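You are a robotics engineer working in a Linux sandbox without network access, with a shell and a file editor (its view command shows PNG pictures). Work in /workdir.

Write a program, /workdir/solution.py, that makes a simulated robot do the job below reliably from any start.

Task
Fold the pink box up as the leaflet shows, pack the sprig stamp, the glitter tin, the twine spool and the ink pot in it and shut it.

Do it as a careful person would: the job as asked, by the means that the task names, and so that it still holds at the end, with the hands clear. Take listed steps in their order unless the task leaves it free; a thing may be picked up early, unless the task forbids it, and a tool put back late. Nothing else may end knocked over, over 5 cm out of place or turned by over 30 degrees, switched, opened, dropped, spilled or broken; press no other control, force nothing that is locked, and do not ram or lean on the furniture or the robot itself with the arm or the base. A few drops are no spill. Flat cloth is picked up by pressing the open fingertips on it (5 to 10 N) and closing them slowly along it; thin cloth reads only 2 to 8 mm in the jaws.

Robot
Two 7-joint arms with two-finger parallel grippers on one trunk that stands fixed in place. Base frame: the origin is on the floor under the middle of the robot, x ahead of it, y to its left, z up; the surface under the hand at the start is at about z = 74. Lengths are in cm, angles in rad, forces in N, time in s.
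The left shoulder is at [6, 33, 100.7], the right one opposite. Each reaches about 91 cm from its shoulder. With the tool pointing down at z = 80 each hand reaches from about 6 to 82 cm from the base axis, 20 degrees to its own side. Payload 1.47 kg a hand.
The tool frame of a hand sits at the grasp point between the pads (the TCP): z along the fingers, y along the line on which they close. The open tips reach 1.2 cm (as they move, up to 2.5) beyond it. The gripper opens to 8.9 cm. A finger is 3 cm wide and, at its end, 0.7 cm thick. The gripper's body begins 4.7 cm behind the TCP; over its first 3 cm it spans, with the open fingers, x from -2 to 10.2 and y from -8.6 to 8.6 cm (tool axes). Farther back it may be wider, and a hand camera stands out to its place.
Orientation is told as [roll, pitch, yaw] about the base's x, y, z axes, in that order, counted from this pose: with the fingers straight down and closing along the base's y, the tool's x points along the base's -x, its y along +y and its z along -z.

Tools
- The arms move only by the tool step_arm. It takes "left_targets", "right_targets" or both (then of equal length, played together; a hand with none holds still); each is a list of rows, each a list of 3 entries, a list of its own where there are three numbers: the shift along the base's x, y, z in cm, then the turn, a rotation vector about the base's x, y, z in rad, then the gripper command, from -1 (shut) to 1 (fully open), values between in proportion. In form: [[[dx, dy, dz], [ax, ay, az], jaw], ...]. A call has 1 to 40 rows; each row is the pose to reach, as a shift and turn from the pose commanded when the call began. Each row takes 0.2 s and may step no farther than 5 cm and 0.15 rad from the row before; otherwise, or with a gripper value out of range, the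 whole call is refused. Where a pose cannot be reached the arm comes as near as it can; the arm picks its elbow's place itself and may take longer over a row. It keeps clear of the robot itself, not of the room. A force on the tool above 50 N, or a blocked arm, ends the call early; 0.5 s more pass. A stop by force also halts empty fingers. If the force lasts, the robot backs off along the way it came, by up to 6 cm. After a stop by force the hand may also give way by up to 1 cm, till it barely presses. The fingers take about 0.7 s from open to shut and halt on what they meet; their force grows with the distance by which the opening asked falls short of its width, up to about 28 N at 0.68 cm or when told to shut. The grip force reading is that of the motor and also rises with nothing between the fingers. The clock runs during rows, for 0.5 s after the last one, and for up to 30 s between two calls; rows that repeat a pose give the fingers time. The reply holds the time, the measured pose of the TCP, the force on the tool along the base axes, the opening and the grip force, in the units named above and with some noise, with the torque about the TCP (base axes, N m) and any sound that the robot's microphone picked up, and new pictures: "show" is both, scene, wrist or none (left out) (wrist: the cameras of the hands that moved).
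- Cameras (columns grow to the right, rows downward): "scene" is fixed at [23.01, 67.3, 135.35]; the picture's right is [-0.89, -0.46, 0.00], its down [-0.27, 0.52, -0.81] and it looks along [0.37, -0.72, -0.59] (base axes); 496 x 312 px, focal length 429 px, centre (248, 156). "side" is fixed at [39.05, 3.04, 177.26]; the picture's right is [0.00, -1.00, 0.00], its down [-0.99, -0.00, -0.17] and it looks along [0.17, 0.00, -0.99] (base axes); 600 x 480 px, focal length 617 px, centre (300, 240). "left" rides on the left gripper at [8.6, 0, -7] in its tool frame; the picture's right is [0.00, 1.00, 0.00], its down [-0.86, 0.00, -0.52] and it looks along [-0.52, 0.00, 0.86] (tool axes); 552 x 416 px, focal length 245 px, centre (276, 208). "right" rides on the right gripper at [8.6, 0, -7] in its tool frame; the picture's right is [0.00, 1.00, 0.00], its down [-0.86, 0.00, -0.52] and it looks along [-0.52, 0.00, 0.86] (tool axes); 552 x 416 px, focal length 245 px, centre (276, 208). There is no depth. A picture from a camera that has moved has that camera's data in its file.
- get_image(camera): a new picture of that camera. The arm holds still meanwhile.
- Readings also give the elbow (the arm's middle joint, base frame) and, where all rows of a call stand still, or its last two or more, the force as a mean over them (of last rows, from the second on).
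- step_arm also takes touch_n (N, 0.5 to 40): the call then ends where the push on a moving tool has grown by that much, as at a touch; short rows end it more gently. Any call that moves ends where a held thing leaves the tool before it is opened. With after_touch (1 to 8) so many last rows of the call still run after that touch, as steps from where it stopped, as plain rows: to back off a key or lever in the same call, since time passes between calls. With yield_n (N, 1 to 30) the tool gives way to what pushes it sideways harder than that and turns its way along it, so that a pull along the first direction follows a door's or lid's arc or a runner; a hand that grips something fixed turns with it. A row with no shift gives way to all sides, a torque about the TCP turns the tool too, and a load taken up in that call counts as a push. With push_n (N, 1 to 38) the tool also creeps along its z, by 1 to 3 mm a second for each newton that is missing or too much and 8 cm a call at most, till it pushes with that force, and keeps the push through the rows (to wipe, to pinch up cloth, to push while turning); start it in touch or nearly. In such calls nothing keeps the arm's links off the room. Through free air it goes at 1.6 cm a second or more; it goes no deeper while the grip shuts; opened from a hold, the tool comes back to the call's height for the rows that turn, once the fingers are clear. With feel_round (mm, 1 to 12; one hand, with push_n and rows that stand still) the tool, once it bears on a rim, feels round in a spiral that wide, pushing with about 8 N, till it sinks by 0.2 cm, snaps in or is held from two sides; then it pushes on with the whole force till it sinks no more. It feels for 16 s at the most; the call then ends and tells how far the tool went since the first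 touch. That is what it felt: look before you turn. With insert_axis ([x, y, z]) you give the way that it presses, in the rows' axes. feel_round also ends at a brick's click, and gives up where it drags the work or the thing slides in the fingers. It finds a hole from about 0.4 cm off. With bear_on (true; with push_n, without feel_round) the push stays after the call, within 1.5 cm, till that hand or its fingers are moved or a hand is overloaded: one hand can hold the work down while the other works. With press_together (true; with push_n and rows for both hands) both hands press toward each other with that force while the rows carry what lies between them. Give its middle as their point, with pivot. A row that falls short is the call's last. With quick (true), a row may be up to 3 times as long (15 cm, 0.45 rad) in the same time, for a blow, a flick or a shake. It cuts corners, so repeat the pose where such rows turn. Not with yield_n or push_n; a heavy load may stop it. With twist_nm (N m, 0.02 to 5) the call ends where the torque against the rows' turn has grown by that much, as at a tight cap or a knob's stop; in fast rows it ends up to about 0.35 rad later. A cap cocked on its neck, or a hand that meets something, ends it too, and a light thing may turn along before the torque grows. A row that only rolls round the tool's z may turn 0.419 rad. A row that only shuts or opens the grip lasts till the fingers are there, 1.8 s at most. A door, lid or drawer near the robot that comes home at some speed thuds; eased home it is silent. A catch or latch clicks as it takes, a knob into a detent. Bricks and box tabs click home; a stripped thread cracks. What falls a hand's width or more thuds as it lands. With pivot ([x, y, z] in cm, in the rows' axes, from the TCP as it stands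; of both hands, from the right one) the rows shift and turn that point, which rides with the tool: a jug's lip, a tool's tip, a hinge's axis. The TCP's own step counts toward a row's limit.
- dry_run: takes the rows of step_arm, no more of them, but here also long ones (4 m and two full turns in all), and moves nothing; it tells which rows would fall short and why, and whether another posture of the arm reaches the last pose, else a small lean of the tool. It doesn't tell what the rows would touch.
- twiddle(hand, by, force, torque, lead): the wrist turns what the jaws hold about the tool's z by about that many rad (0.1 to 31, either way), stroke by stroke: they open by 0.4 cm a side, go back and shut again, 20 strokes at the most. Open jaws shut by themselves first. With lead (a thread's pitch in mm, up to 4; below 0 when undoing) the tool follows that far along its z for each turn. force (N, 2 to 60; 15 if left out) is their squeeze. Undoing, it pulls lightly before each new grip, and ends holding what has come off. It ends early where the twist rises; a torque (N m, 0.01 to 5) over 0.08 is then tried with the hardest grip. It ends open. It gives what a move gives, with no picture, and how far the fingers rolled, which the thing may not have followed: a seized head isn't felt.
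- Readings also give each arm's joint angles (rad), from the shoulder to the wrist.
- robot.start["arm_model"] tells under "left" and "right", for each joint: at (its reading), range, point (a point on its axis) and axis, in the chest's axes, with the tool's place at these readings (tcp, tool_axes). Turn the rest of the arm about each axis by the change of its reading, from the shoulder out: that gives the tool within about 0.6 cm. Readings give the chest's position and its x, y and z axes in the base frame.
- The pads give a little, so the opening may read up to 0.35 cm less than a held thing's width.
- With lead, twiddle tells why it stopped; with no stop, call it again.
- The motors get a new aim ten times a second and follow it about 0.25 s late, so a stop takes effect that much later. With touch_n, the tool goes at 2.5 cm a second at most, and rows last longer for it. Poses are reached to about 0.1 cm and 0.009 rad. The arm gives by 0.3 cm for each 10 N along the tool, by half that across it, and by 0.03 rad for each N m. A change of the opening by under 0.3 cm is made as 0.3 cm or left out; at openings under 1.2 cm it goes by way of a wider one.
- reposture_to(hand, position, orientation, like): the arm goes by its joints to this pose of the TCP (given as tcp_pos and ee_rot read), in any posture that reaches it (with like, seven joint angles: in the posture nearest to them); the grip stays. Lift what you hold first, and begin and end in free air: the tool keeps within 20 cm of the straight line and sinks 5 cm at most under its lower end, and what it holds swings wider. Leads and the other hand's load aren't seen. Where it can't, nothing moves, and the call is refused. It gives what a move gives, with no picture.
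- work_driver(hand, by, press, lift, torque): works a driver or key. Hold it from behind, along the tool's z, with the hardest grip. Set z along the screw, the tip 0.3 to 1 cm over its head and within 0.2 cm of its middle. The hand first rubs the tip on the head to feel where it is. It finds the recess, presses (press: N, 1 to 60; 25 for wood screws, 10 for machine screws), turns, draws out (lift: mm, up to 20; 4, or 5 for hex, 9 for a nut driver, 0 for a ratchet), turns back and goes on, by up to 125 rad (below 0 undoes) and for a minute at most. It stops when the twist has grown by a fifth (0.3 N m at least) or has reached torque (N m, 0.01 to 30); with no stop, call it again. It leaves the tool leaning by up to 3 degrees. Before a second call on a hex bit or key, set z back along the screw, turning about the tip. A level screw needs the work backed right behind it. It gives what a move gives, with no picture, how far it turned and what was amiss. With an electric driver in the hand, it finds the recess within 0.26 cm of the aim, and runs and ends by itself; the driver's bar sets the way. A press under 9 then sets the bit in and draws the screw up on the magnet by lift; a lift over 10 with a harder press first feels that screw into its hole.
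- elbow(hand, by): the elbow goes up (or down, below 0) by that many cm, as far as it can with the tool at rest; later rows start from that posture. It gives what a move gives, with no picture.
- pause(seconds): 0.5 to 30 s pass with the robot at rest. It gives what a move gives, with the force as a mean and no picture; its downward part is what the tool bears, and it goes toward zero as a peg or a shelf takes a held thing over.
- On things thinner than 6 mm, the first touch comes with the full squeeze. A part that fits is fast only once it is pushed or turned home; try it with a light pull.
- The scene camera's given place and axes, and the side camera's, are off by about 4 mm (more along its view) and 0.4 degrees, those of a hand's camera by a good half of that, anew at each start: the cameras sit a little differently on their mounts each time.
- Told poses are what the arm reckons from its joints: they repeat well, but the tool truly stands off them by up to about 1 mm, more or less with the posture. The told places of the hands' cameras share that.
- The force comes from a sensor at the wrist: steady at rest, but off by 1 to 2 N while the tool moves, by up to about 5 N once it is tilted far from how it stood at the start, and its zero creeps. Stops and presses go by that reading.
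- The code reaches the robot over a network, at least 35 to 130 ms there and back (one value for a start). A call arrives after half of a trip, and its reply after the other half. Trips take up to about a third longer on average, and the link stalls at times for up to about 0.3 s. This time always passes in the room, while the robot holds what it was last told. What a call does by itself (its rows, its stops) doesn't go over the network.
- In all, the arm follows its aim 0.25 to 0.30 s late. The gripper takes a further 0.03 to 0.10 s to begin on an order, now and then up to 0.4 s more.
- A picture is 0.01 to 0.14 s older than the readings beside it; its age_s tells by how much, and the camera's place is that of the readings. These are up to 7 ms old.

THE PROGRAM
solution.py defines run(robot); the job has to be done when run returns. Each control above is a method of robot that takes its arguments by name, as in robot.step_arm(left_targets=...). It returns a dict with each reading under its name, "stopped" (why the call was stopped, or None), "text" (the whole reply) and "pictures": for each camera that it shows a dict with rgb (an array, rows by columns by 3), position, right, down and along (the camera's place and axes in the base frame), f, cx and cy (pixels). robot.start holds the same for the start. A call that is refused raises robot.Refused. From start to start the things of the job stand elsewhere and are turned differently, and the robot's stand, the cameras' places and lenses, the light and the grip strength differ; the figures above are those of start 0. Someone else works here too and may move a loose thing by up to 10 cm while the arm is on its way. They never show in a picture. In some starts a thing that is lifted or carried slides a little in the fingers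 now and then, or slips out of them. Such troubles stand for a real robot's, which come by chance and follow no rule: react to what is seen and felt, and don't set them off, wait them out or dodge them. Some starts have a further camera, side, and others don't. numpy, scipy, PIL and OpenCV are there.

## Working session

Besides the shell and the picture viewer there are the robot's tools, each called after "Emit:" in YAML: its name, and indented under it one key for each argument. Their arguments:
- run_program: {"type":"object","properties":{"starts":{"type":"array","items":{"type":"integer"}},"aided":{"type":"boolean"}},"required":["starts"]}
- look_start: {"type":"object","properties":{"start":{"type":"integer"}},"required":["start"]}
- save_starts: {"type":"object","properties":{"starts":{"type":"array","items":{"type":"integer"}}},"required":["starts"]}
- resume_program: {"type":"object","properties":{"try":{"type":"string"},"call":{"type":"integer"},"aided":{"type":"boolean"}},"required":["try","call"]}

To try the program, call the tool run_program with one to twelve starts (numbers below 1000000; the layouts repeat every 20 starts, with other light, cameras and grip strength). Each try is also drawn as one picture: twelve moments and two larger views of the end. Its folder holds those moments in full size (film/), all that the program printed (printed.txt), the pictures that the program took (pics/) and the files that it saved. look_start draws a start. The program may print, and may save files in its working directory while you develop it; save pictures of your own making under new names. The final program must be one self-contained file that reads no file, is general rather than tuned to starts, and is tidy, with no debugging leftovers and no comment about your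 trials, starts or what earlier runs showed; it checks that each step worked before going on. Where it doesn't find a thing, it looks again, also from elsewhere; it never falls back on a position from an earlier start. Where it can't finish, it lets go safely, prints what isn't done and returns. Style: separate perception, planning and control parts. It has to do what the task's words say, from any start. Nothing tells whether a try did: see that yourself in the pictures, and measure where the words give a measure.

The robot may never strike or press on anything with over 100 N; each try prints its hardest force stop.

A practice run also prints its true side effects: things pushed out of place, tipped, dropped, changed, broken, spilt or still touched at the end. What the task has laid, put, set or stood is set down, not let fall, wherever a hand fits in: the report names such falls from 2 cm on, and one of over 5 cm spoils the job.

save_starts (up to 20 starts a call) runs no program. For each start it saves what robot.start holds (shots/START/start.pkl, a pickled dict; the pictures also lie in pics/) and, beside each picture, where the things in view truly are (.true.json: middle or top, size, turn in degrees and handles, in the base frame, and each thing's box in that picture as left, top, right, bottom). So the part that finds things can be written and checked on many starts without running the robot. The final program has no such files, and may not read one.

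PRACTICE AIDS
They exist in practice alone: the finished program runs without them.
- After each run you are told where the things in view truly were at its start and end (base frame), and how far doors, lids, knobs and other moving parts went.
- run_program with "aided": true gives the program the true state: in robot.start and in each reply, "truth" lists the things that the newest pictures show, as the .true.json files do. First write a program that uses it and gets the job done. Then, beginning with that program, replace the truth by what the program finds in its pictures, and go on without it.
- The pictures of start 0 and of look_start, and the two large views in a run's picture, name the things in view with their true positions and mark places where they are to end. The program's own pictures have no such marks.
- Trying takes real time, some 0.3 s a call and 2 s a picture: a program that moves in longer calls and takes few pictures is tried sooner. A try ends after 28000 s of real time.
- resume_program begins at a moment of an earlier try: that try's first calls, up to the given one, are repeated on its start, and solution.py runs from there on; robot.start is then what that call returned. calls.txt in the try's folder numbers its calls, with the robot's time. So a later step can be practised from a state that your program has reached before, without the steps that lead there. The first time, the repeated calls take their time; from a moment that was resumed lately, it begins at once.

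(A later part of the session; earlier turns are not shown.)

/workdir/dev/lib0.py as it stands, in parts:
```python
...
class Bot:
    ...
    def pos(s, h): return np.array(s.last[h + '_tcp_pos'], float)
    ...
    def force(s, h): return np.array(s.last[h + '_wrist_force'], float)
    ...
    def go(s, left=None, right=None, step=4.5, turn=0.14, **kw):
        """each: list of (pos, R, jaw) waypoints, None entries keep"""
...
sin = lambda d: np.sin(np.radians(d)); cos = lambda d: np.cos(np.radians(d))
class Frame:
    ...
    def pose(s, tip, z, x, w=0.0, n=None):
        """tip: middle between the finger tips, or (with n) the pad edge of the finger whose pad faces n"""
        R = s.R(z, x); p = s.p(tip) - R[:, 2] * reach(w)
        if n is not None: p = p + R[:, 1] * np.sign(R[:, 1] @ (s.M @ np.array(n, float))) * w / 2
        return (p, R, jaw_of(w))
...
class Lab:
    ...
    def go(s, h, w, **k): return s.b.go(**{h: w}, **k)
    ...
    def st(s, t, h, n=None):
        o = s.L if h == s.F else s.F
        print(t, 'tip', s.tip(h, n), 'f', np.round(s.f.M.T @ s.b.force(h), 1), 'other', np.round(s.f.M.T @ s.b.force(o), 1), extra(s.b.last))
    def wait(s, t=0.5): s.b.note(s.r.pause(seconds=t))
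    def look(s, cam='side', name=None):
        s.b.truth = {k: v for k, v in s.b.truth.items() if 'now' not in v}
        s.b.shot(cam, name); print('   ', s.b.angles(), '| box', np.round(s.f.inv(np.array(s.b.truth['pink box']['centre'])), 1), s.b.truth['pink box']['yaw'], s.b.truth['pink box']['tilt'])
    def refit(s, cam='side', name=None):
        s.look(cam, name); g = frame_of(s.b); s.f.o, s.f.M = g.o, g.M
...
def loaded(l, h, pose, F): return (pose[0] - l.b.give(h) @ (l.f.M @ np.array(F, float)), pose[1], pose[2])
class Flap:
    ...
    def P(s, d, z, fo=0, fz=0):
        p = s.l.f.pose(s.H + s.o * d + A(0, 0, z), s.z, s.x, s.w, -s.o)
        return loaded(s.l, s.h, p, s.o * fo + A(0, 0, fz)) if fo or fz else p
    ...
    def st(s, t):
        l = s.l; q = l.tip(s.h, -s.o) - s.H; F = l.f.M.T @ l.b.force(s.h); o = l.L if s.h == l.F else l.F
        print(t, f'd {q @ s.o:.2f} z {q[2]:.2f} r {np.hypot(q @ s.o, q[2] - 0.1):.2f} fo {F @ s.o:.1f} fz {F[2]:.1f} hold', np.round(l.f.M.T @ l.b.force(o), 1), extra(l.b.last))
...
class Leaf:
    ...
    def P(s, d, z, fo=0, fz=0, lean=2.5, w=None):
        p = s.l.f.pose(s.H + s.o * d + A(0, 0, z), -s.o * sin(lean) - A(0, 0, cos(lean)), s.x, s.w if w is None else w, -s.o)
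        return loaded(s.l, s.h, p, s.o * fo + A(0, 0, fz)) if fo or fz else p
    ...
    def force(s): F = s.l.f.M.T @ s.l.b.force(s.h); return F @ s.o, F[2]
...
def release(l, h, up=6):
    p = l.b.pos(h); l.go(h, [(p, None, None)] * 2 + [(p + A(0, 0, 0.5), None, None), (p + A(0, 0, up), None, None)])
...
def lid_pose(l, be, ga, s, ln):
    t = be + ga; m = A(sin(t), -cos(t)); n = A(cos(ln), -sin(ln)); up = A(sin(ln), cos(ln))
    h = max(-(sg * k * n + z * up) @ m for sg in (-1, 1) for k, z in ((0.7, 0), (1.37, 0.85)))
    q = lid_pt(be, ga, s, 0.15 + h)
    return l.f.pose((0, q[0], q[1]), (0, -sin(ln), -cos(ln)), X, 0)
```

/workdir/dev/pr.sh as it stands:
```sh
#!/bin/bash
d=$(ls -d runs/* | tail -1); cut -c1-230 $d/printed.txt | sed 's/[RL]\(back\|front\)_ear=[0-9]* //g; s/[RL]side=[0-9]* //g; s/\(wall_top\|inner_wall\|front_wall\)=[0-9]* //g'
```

Emit:
resume_program:
  try: "041_start1"
  call: 263
  aided: true

```text
start 1: the program ran to its end; ended at 557 s after 14 calls; force stops 0; side effects: kit box lid is still touched; picture: runs/042_start1/film.png
truly, at the start (base frame, cm): pink box middle [50.2, 6.5, 74.1], turned 174.0 degrees; sprig stamp middle [46.7, -33.4, 75.1], turned 28.0 degrees; pink box inside top [50.2, 6.4, 74.3], turned 174.0 degrees; glitter tin middle [70.8, 35.1, 75.0], turned -50.0 degrees; twine spool middle [65.7, -11.8, 75.0], turned -30.0 degrees; ink pot middle [83.6, 27.0, 75.0], turned -155.0 degrees; pink box left lid wing middle [57.9, -15.0, 74.1], turned to 0.0 degrees (shut 90.0, open 0.0); pink box lid flap middle [47.1, -23.1, 74.1], turned to 0.0 degrees (shut 90.0, open 0.0); pink box lid middle [48.1, -13.7, 74.1], turned to 0.0 degrees (shut 90.0, open 0.0); pink box right front ear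 middle [40.5, 18.3, 74.1], turned to -0.0 degrees (shut 90.0, open 0.0); pink box inner wall middle [51.9, 22.0, 74.1], turned to 0.0 degrees (shut 90.0, open 0.0); pink box left back ear middle [60.0, -4.9, 74.1], turned to 0.0 degrees (shut 90.0, open 0.0); pink box wall top middle [51.6, 19.5, 74.1], turned to -0.0 degrees (shut 90.0, open 0.0); pink box front wall middle [51.3, 16.9, 74.1], turned to -0.0 degrees (shut 90.0, open 0.0); pink box back wall middle [49.1, -3.8, 74.1], turned to -0.0 degrees (shut 90.0, open 0.0); pink box right lid wing middle [38.2, -12.9, 74.1], turned to 0.0 degrees (shut 90.0, open 0.0)
truly, at the end (base frame, cm): pink box middle [50.4, 9.5, 74.1], turned 176.0 degrees; sprig stamp middle [46.7, -33.4, 75.1], turned 28.0 degrees; pink box inside top [50.4, 9.3, 74.3], turned 176.0 degrees; glitter tin middle [70.8, 35.1, 75.0], turned -50.0 degrees; twine spool middle [65.7, -11.8, 75.0], turned -30.0 degrees; ink pot middle [83.6, 27.0, 75.0], turned -155.0 degrees; pink box lid flap middle [50.7, 13.4, 86.8], turned to 92.4 degrees (shut 90.0, open 0.0); pink box wall top middle [50.9, 17.3, 78.7], turned to 89.3 degrees (shut 90.0, open 0.0); pink box front wall middle [51.0, 17.6, 76.4], turned to 89.3 degrees (shut 90.0, open 0.0); pink box inner wall middle [50.9, 16.9, 76.4], turned to 89.8 degrees (shut 90.0, open 0.0); pink box lid middle [50.2, 6.4, 83.4], turned to 61.6 degrees (shut 90.0, open 0.0); pink box right front ear middle [45.1, 17.7, 76.5], turned to 89.6 degrees (shut 90.0, open 0.0); pink box right lid wing middle [42.2, 8.3, 82.3], turned to 91.9 degrees (shut 90.0, open 0.0); pink box left lid wing middle [58.5, 7.2, 82.3], turned to 90.0 degrees (shut 90.0, open 0.0); pink box right side middle [41.8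, 10.0, 76.4], turned to 89.0 degrees (shut 90.0, open 0.0); pink box left side middle [59.1, 8.9, 76.4], turned to 89.0 degrees (shut 90.0, open 0.0)
truly, parts that move: pink box left lid wing turns from 90 (shut) to 0 (open) degrees: 0 at the start, 0 to 90 on the way, 90 at the end; pink box lid flap turns from 90 (shut) to 0 (open) degrees: 0 at the start, 0 to 106.9 on the way, 92.4 at the end; pink box lid turns from 90 (shut) to 0 (open) degrees: 0 at the start, -0.5 to 75.9 on the way, 61.6 at the end; pink box right front ear turns from 90 (shut) to 0 (open) degrees: -0 at the start, -0 to 89.6 on the way, 89.6 at the end; pink box inner wall turns from 90 (shut) to 0 (open) degrees: 0 at the start, 0 to 92.7 on the way, 89.8 at the end; pink box left back ear turns from 90 (shut) to 0 (open) degrees: 0 at the start, 0 to 89.4 on the way, 89.4 at the end; pink box wall top turns from 90 (shut) to 0 (open) degrees: -0 at the start, -0 to 89.3 on the way, 89.3 at the end; pink box front wall turns from 90 (shut) to 0 (open) degrees: -0 at the start, -0 to 90.3 on the way, 89.3 at the end
    lid_flap=107 wall_top=86 front_wall=89 inner_wall=93 lid=76 Rfront_ear=90 Rlid_wing=92 Llid_wing=90 Rside=89 Lside=89 | box [0.  0.  0.1] 176.0 0
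    lid=76 lid_flap=95 wall_top=86 front_wall=89 inner_wall=93 Rlid_wing=92 Llid_wing=90 Rside=89 Lside=89 back_wall=90 | box [ 0.  -0.1  0.1] 176.0 0
off tip [-0.09 -3.94  7.82] f [-0.6  0.5  1. ] other [-0.2 -1.1  1.3] 
83 tip [ 0.05 -4.35  7.7 ] f [-1.8  4.7 18.7] other [-0.2 -1.3  1.5] 
    lid=76 lid_flap=94 wall_top=86 front_wall=89 inner_wall=93 Rlid_wing=92 Llid_wing=90 Rside=89 Lside=89 back_wall=91 | box [ 0.1 -0.4  0.1] 176.0 0
86 tip [ 0.11 -4.54  7.68] f [-3.1  6.9 27.1] other [-0.1 -1.2  1.4] 
    lid=76 lid_flap=94 wall_top=89 front_wall=89 inner_wall=90 Rlid_wing=92 Llid_wing=90 Rside=89 Lside=89 back_wall=91 | box [ 0.2 -0.6  0.1] 176.0 0
    lid=76 lid_flap=94 wall_top=89 front_wall=89 inner_wall=90 Rlid_wing=92 Llid_wing=90 Rside=89 Lside=89 back_wall=91 | box [ 0.2 -0.7  0.1] 176.0 0
    lid_flap=92 wall_top=89 front_wall=89 inner_wall=90 lid=62 Rfront_ear=90 Rlid_wing=92 Llid_wing=90 Rside=89 Lside=89 | box [ 0.1 -2.8  0.1] 176.0 0
    lid_flap=92 wall_top=89 front_wall=89 inner_wall=90 lid=62 Rfront_ear=90 Rlid_wing=92 Llid_wing=90 Rside=89 Lside=89 | box [ 0.1 -2.8  0.1] 176.0 0
    lid_flap=92 wall_top=89 front_wall=89 inner_wall=90 lid=62 Rfront_ear=90 Rlid_wing=92 Llid_wing=90 Rside=89 Lside=89 | box [ 0.1 -2.8  0.1] 176.0 0
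```

```bash
cd /workdir; cat > dev/e18.py <<'E'
def run(robot):
    l = Lab(robot); b, f, F, L, go = l.b, l.f, l.F, l.L, l.go
    l.refit(F)
    z = (0, sin(38), -cos(38)); P = lambda v, k, N=0: loaded(l, F, f.pose((0, v, k), z, X), (0, 0, N))
    go(F, [(b.pos(F), None, None), P(-7.6, 6), P(-7.7, 6), P(-7.7, 5.6), P(-7.7, 5.2, 3)] + [P(-7.7, 5.2, 8)] * 3); l.st('guard', F)
    for seg in ([(88, 52), (86, 60), (85, 68), (85, 74)], [(85, 78), (85, 80)], [(85, 82)], [(86, 83)], [(87, 84)]):
        go(L, [lid_pose(l, be, g, 12.5, 25) for be, g in seg + seg[-1:] * 2]); l.st(str(seg[-1]), L); l.look(F, 'g%d' % seg[-1][1])
    p = b.pos(F); go(F, [(p, None, None), P(-7.8, 5.7), P(-8.6, 5.9), P(-11.5, 6), P(-13, 6)]); l.look(F); l.st('off', L)
    for g in (83, 86, 88, 90, 91.5, 93, 94.5, 96):
        go(L, [lid_pose(l, 90, g, 12.5, 25)] * 3); l.st(str(g), L); l.look(F, 'h%d' % g)
        if abs(b.force(L)[2]) > 16: break
    l.wait(12); l.look(F); release(l, L, 9); l.look(F, 'off'); l.wait(15); l.look(F, 'end'); l.look()
E
cat dev/lib0.py dev/e18.py > solution.py
```

```text
(no output)
```

Emit:
resume_program:
  try: "041_start1"
  call: 257
  aided: true

```text
start 1: the program ran to its end; ended at 572 s after 37 calls; force stops 0; side effects: kit box lid is still touched; picture: runs/043_start1/film.png
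truly, at the start (base frame, cm): pink box middle [50.2, 6.5, 74.1], turned 174.0 degrees; sprig stamp middle [46.7, -33.4, 75.1], turned 28.0 degrees; pink box inside top [50.2, 6.4, 74.3], turned 174.0 degrees; glitter tin middle [70.8, 35.1, 75.0], turned -50.0 degrees; twine spool middle [65.7, -11.8, 75.0], turned -30.0 degrees; ink pot middle [83.6, 27.0, 75.0], turned -155.0 degrees; pink box left lid wing middle [57.9, -15.0, 74.1], turned to 0.0 degrees (shut 90.0, open 0.0); pink box lid flap middle [47.1, -23.1, 74.1], turned to 0.0 degrees (shut 90.0, open 0.0); pink box lid middle [48.1, -13.7, 74.1], turned to 0.0 degrees (shut 90.0, open 0.0); pink box right front ear middle [40.5, 18.3, 74.1], turned to -0.0 degrees (shut 90.0, open 0.0); pink box inner wall middle [51.9, 22.0, 74.1], turned to 0.0 degrees (shut 90.0, open 0.0); pink box left back ear middle [60.0, -4.9, 74.1], turned to 0.0 degrees (shut 90.0, open 0.0); pink box wall top middle [51.6, 19.5, 74.1], turned to -0.0 degrees (shut 90.0, open 0.0); pink box front wall middle [51.3, 16.9, 74.1], turned to -0.0 degrees (shut 90.0, open 0.0); pink box back wall middle [49.1, -3.8, 74.1], turned to -0.0 degrees (shut 90.0, open 0.0); pink box right lid wing middle [38.2, -12.9, 74.1], turned to 0.0 degrees (shut 90.0, open 0.0)
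truly, at the end (base frame, cm): pink box middle [50.2, 7.7, 74.1], turned 177.0 degrees; sprig stamp middle [46.7, -33.4, 75.1], turned 28.0 degrees; pink box inside top [50.2, 7.5, 74.3], turned 177.0 degrees; glitter tin middle [70.8, 35.1, 75.0], turned -50.0 degrees; twine spool middle [65.7, -11.8, 75.0], turned -30.0 degrees; ink pot middle [83.6, 27.0, 75.0], turned -155.0 degrees; pink box lid flap middle [50.5, 12.4, 85.8], turned to 93.6 degrees (shut 90.0, open 0.0); pink box wall top middle [50.7, 15.5, 78.7], turned to 86.7 degrees (shut 90.0, open 0.0); pink box front wall middle [50.7, 15.9, 76.4], turned to 89.4 degrees (shut 90.0, open 0.0); pink box inner wall middle [50.6, 15.1, 76.5], turned to 92.4 degrees (shut 90.0, open 0.0); pink box lid middle [50.0, 5.2, 83.0], turned to 63.6 degrees (shut 90.0, open 0.0); pink box right front ear middle [44.8, 15.9, 76.5], turned to 89.6 degrees (shut 90.0, open 0.0); pink box right lid wing middle [41.9, 6.9, 81.7], turned to 91.0 degrees (shut 90.0, open 0.0); pink box left lid wing middle [58.3, 5.9, 81.7], turned to 89.8 degrees (shut 90.0, open 0.0); pink box right side middle [41.5, 8.2, 76.4], turned to 89.0 degrees (shut 90.0, open 0.0); pink box left side middle [58.9, 7.2, 76.4], turned to 89.0 degrees (shut 90.0, open 0.0)
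truly, parts that move: pink box left lid wing turns from 90 (shut) to 0 (open) degrees: 0 at the start, 0 to 90 on the way, 89.8 at the end; pink box lid flap turns from 90 (shut) to 0 (open) degrees: 0 at the start, 0 to 114.2 on the way, 93.6 at the end; pink box lid turns from 90 (shut) to 0 (open) degrees: 0 at the start, -0.5 to 92 on the way, 63.6 at the end; pink box right front ear turns from 90 (shut) to 0 (open) degrees: -0 at the start, -0 to 90 on the way, 89.6 at the end; pink box inner wall turns from 90 (shut) to 0 (open) degrees: 0 at the start, 0 to 92.7 on the way, 92.4 at the end; pink box left back ear turns from 90 (shut) to 0 (open) degrees: 0 at the start, 0 to 89.4 on the way, 89.4 at the end; pink box wall top turns from 90 (shut) to 0 (open) degrees: -0 at the start, -0 to 88 on the way, 86.7 at the end; pink box front wall turns from 90 (shut) to 0 (open) degrees: -0 at the start, -0 to 90.3 on the way, 89.4 at the end
89 Lside=89 back_wall=90 | box [ 0.1 -0.7  0.1] 177.0 0
off tip [-0.05 -3.93  6.85] f [-0.4  0.2  0.8] other [-0.2 -1.1  1.4] 
83 tip [-0.04 -4.23  6.48] f [-0.6  0.1  0.3] other [-0.3 -1.3  1.3] 
    lid=82 lid_flap=96 wall_top=87 front_wall=89 inner_wall=92 Rlid_wing=92 Llid_wing=90 Rside=89 Lside=89 back_wall=90 | box [ 0.1 -0.9  0.1] 177.0 0
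86 tip [-0.03 -4.32  5.87] f [-0.4  0.3  0.1] other [-0.2 -1.4  1.4] 
    lid=85 lid_flap=94 wall_top=87 front_wall=89 inner_wall=92 Rlid_wing=92 Llid_wing=90 Rside=89 Lside=89 back_wall=90 | box [ 0.1 -0.9  0.1] 177.0 0
88 tip [-0.02 -4.37  5.47] f [-0.5  0.2  1.3] other [-0.2 -1.4  1.3] 
    lid=87 wall_top=87 lid_flap=94 inner_wall=92 front_wall=89 Rlid_wing=92 Llid_wing=90 Rside=89 Lside=89 back_wall=90 | box [ 0.1 -0.9  0.1] 177.0 0
90 tip [-0.03 -4.38  5.06] f [-0.4 -0.1  1. ] other [-0.1 -1.3  1.4] 
    lid=89 wall_top=87 lid_flap=94 inner_wall=92 front_wall=89 Rlid_wing=92 Llid_wing=90 Rside=89 Lside=89 back_wall=90 | box [ 0.1 -0.9  0.1] 177.0 0
91.5 tip [-0.03 -4.38  4.71] f [-0.6 -0.7  1.2] other [-0.2 -1.2  1.4] 
    lid=91 wall_top=87 lid_flap=94 inner_wall=92 front_wall=89 Rlid_wing=92 Llid_wing=90 Rside=89 Lside=89 back_wall=90 | box [ 0.1 -0.9  0.1] 177.0 0
93 tip [-0.01 -4.37  4.46] f [-0.4  0.   2.3] other [-0.3 -1.2  1.4] 
    lid=92 wall_top=87 lid_flap=94 inner_wall=92 front_wall=89 Rlid_wing=92 Llid_wing=90 Rside=89 Lside=89 back_wall=90 | box [ 0.1 -0.9  0.1] 177.0 0
94.5 tip [-0.01 -4.37  4.42] f [-1.5  2.1  7. ] other [-0.3 -1.2  1.3] 
    lid=92 wall_top=87 lid_flap=94 inner_wall=92 front_wall=89 Rlid_wing=92 Llid_wing=90 Rside=89 Lside=89 back_wall=91 | box [ 0.1 -0.9  0.1] 177.0 0
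96 tip [-0.   -4.4   4.39] f [-2.  3. 10.] other [-0.4 -1.3  1.4] 
    lid=92 wall_top=87 lid_flap=94 inner_wall=92 front_wall=89 Rlid_wing=92 Llid_wing=90 Rside=89 Lside=89 back_wall=91 | box [ 0.1 -1.   0.1] 177.0 0
    lid=92 wall_top=87 lid_flap=94 inner_wall=92 front_wall=89 Rlid_wing=92 Llid_wing=90 Rside=89 Lside=89 back_wall=91 | box [ 0.1 -1.   0.1] 177.0 0
    lid_flap=94 wall_top=87 front_wall=89 inner_wall=92 lid=64 Rlid_wing=92 Llid_wing=90 Rside=89 Lside=89 back_wall=82 | box [ 0.1 -1.   0.1] 177.0 0
    lid_flap=94 wall_top=87 front_wall=89 inner_wall=92 lid=64 Rlid_wing=91 Llid_wing=90 Rside=89 Lside=89 back_wall=82 | box [ 0.1 -1.   0.1] 177.0 0
    lid_flap=94 wall_top=87 front_wall=89 inner_wall=92 lid=64 Rlid_wing=91 Llid_wing=90 Rside=89 Lside=89 back_wall=82 | box [ 0.1 -1.   0.1] 177.0 0
```

```bash
cd /workdir; dev/pr.sh | head -12
```

```text
    lid_flap=94 lid=44 Rlid_wing=92 Llid_wing=90 | box [ 0.  -0.   0.2] 176.0 0
guard tip [-0.12 -7.77  5.04] f [-1.6 -0.8 10.9] other [-0.7  0.4  0.7] 
(85, 74) tip [-0.1  -3.08  9.33] f [-1.1  0.6  2.9] other [-1.5 -0.7 10.3] 
    lid_flap=94 lid=67 Rlid_wing=92 Llid_wing=90 | box [-0.1 -0.4  0.1] 176.0 0
(85, 80) tip [ 0.03 -3.37  9.22] f [-4.6 11.4 20.2] other [ 0.5 -4.   8.6] 
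    lid_flap=95 lid=67 Rlid_wing=92 Llid_wing=90 | box [ 0.1 -0.6  0.1] 176.0 0
(85, 82) tip [-0.03 -3.59  7.76] f [-0.9  0.8  1.9] other [-0.4 -3.8 10.8] 
    lid_flap=106 lid=75 Rlid_wing=92 Llid_wing=90 | box [ 0.1 -0.6  0.1] 176.0 0
(86, 83) tip [-0.02 -3.68  7.31] f [-0.8  1.7  2.8] other [-0.3 -3.8 10.7] 
    lid_flap=109 lid=77 Rlid_wing=92 Llid_wing=90 | box [ 0.1 -0.6  0.1] 176.0 0
(87, 84) tip [-0.01 -3.86  7.  ] f [-1.1  3.6  4.2] other [-0.2 -4.1 10.6] 
    lid_flap=114 lid=79 Rlid_wing=92 Llid_wing=90 | box [ 0.1 -0.6  0.1] 176.0 0
```

```bash
cd /workdir && ls dev runs | head -100
```

```text
dev:
e1.py
e10.py
e11.py
e12.py
e13.py
e14.py
e15.py
e16.py
e17.py
e18.py
e2.py
e3.py
e4.py
e5.py
e6.py
e7.py
e8.py
e9.py
fitc.py
geo.py
kin.py
lib0.py
mont.py
pr.sh
top.py

runs:
002_start1
003_start1
004_start1
005_start1
006_start1
007_start1
008_start1
009_start1
010_start1
011_start1
012_start1
013_start1
014_start1
015_start1
016_start1
017_start1
018_start1
019_start1
020_start1
021_start1
022_start1
023_start1
024_start1
025_start1
026_start1
027_start1
028_start1
029_start1
030_start1
031_start1
032_start1
033_start1
034_start1
035_start1
036_start1
037_start1
038_start1
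039_start1
040_start1
041_start1
042_start1
043_start1
```

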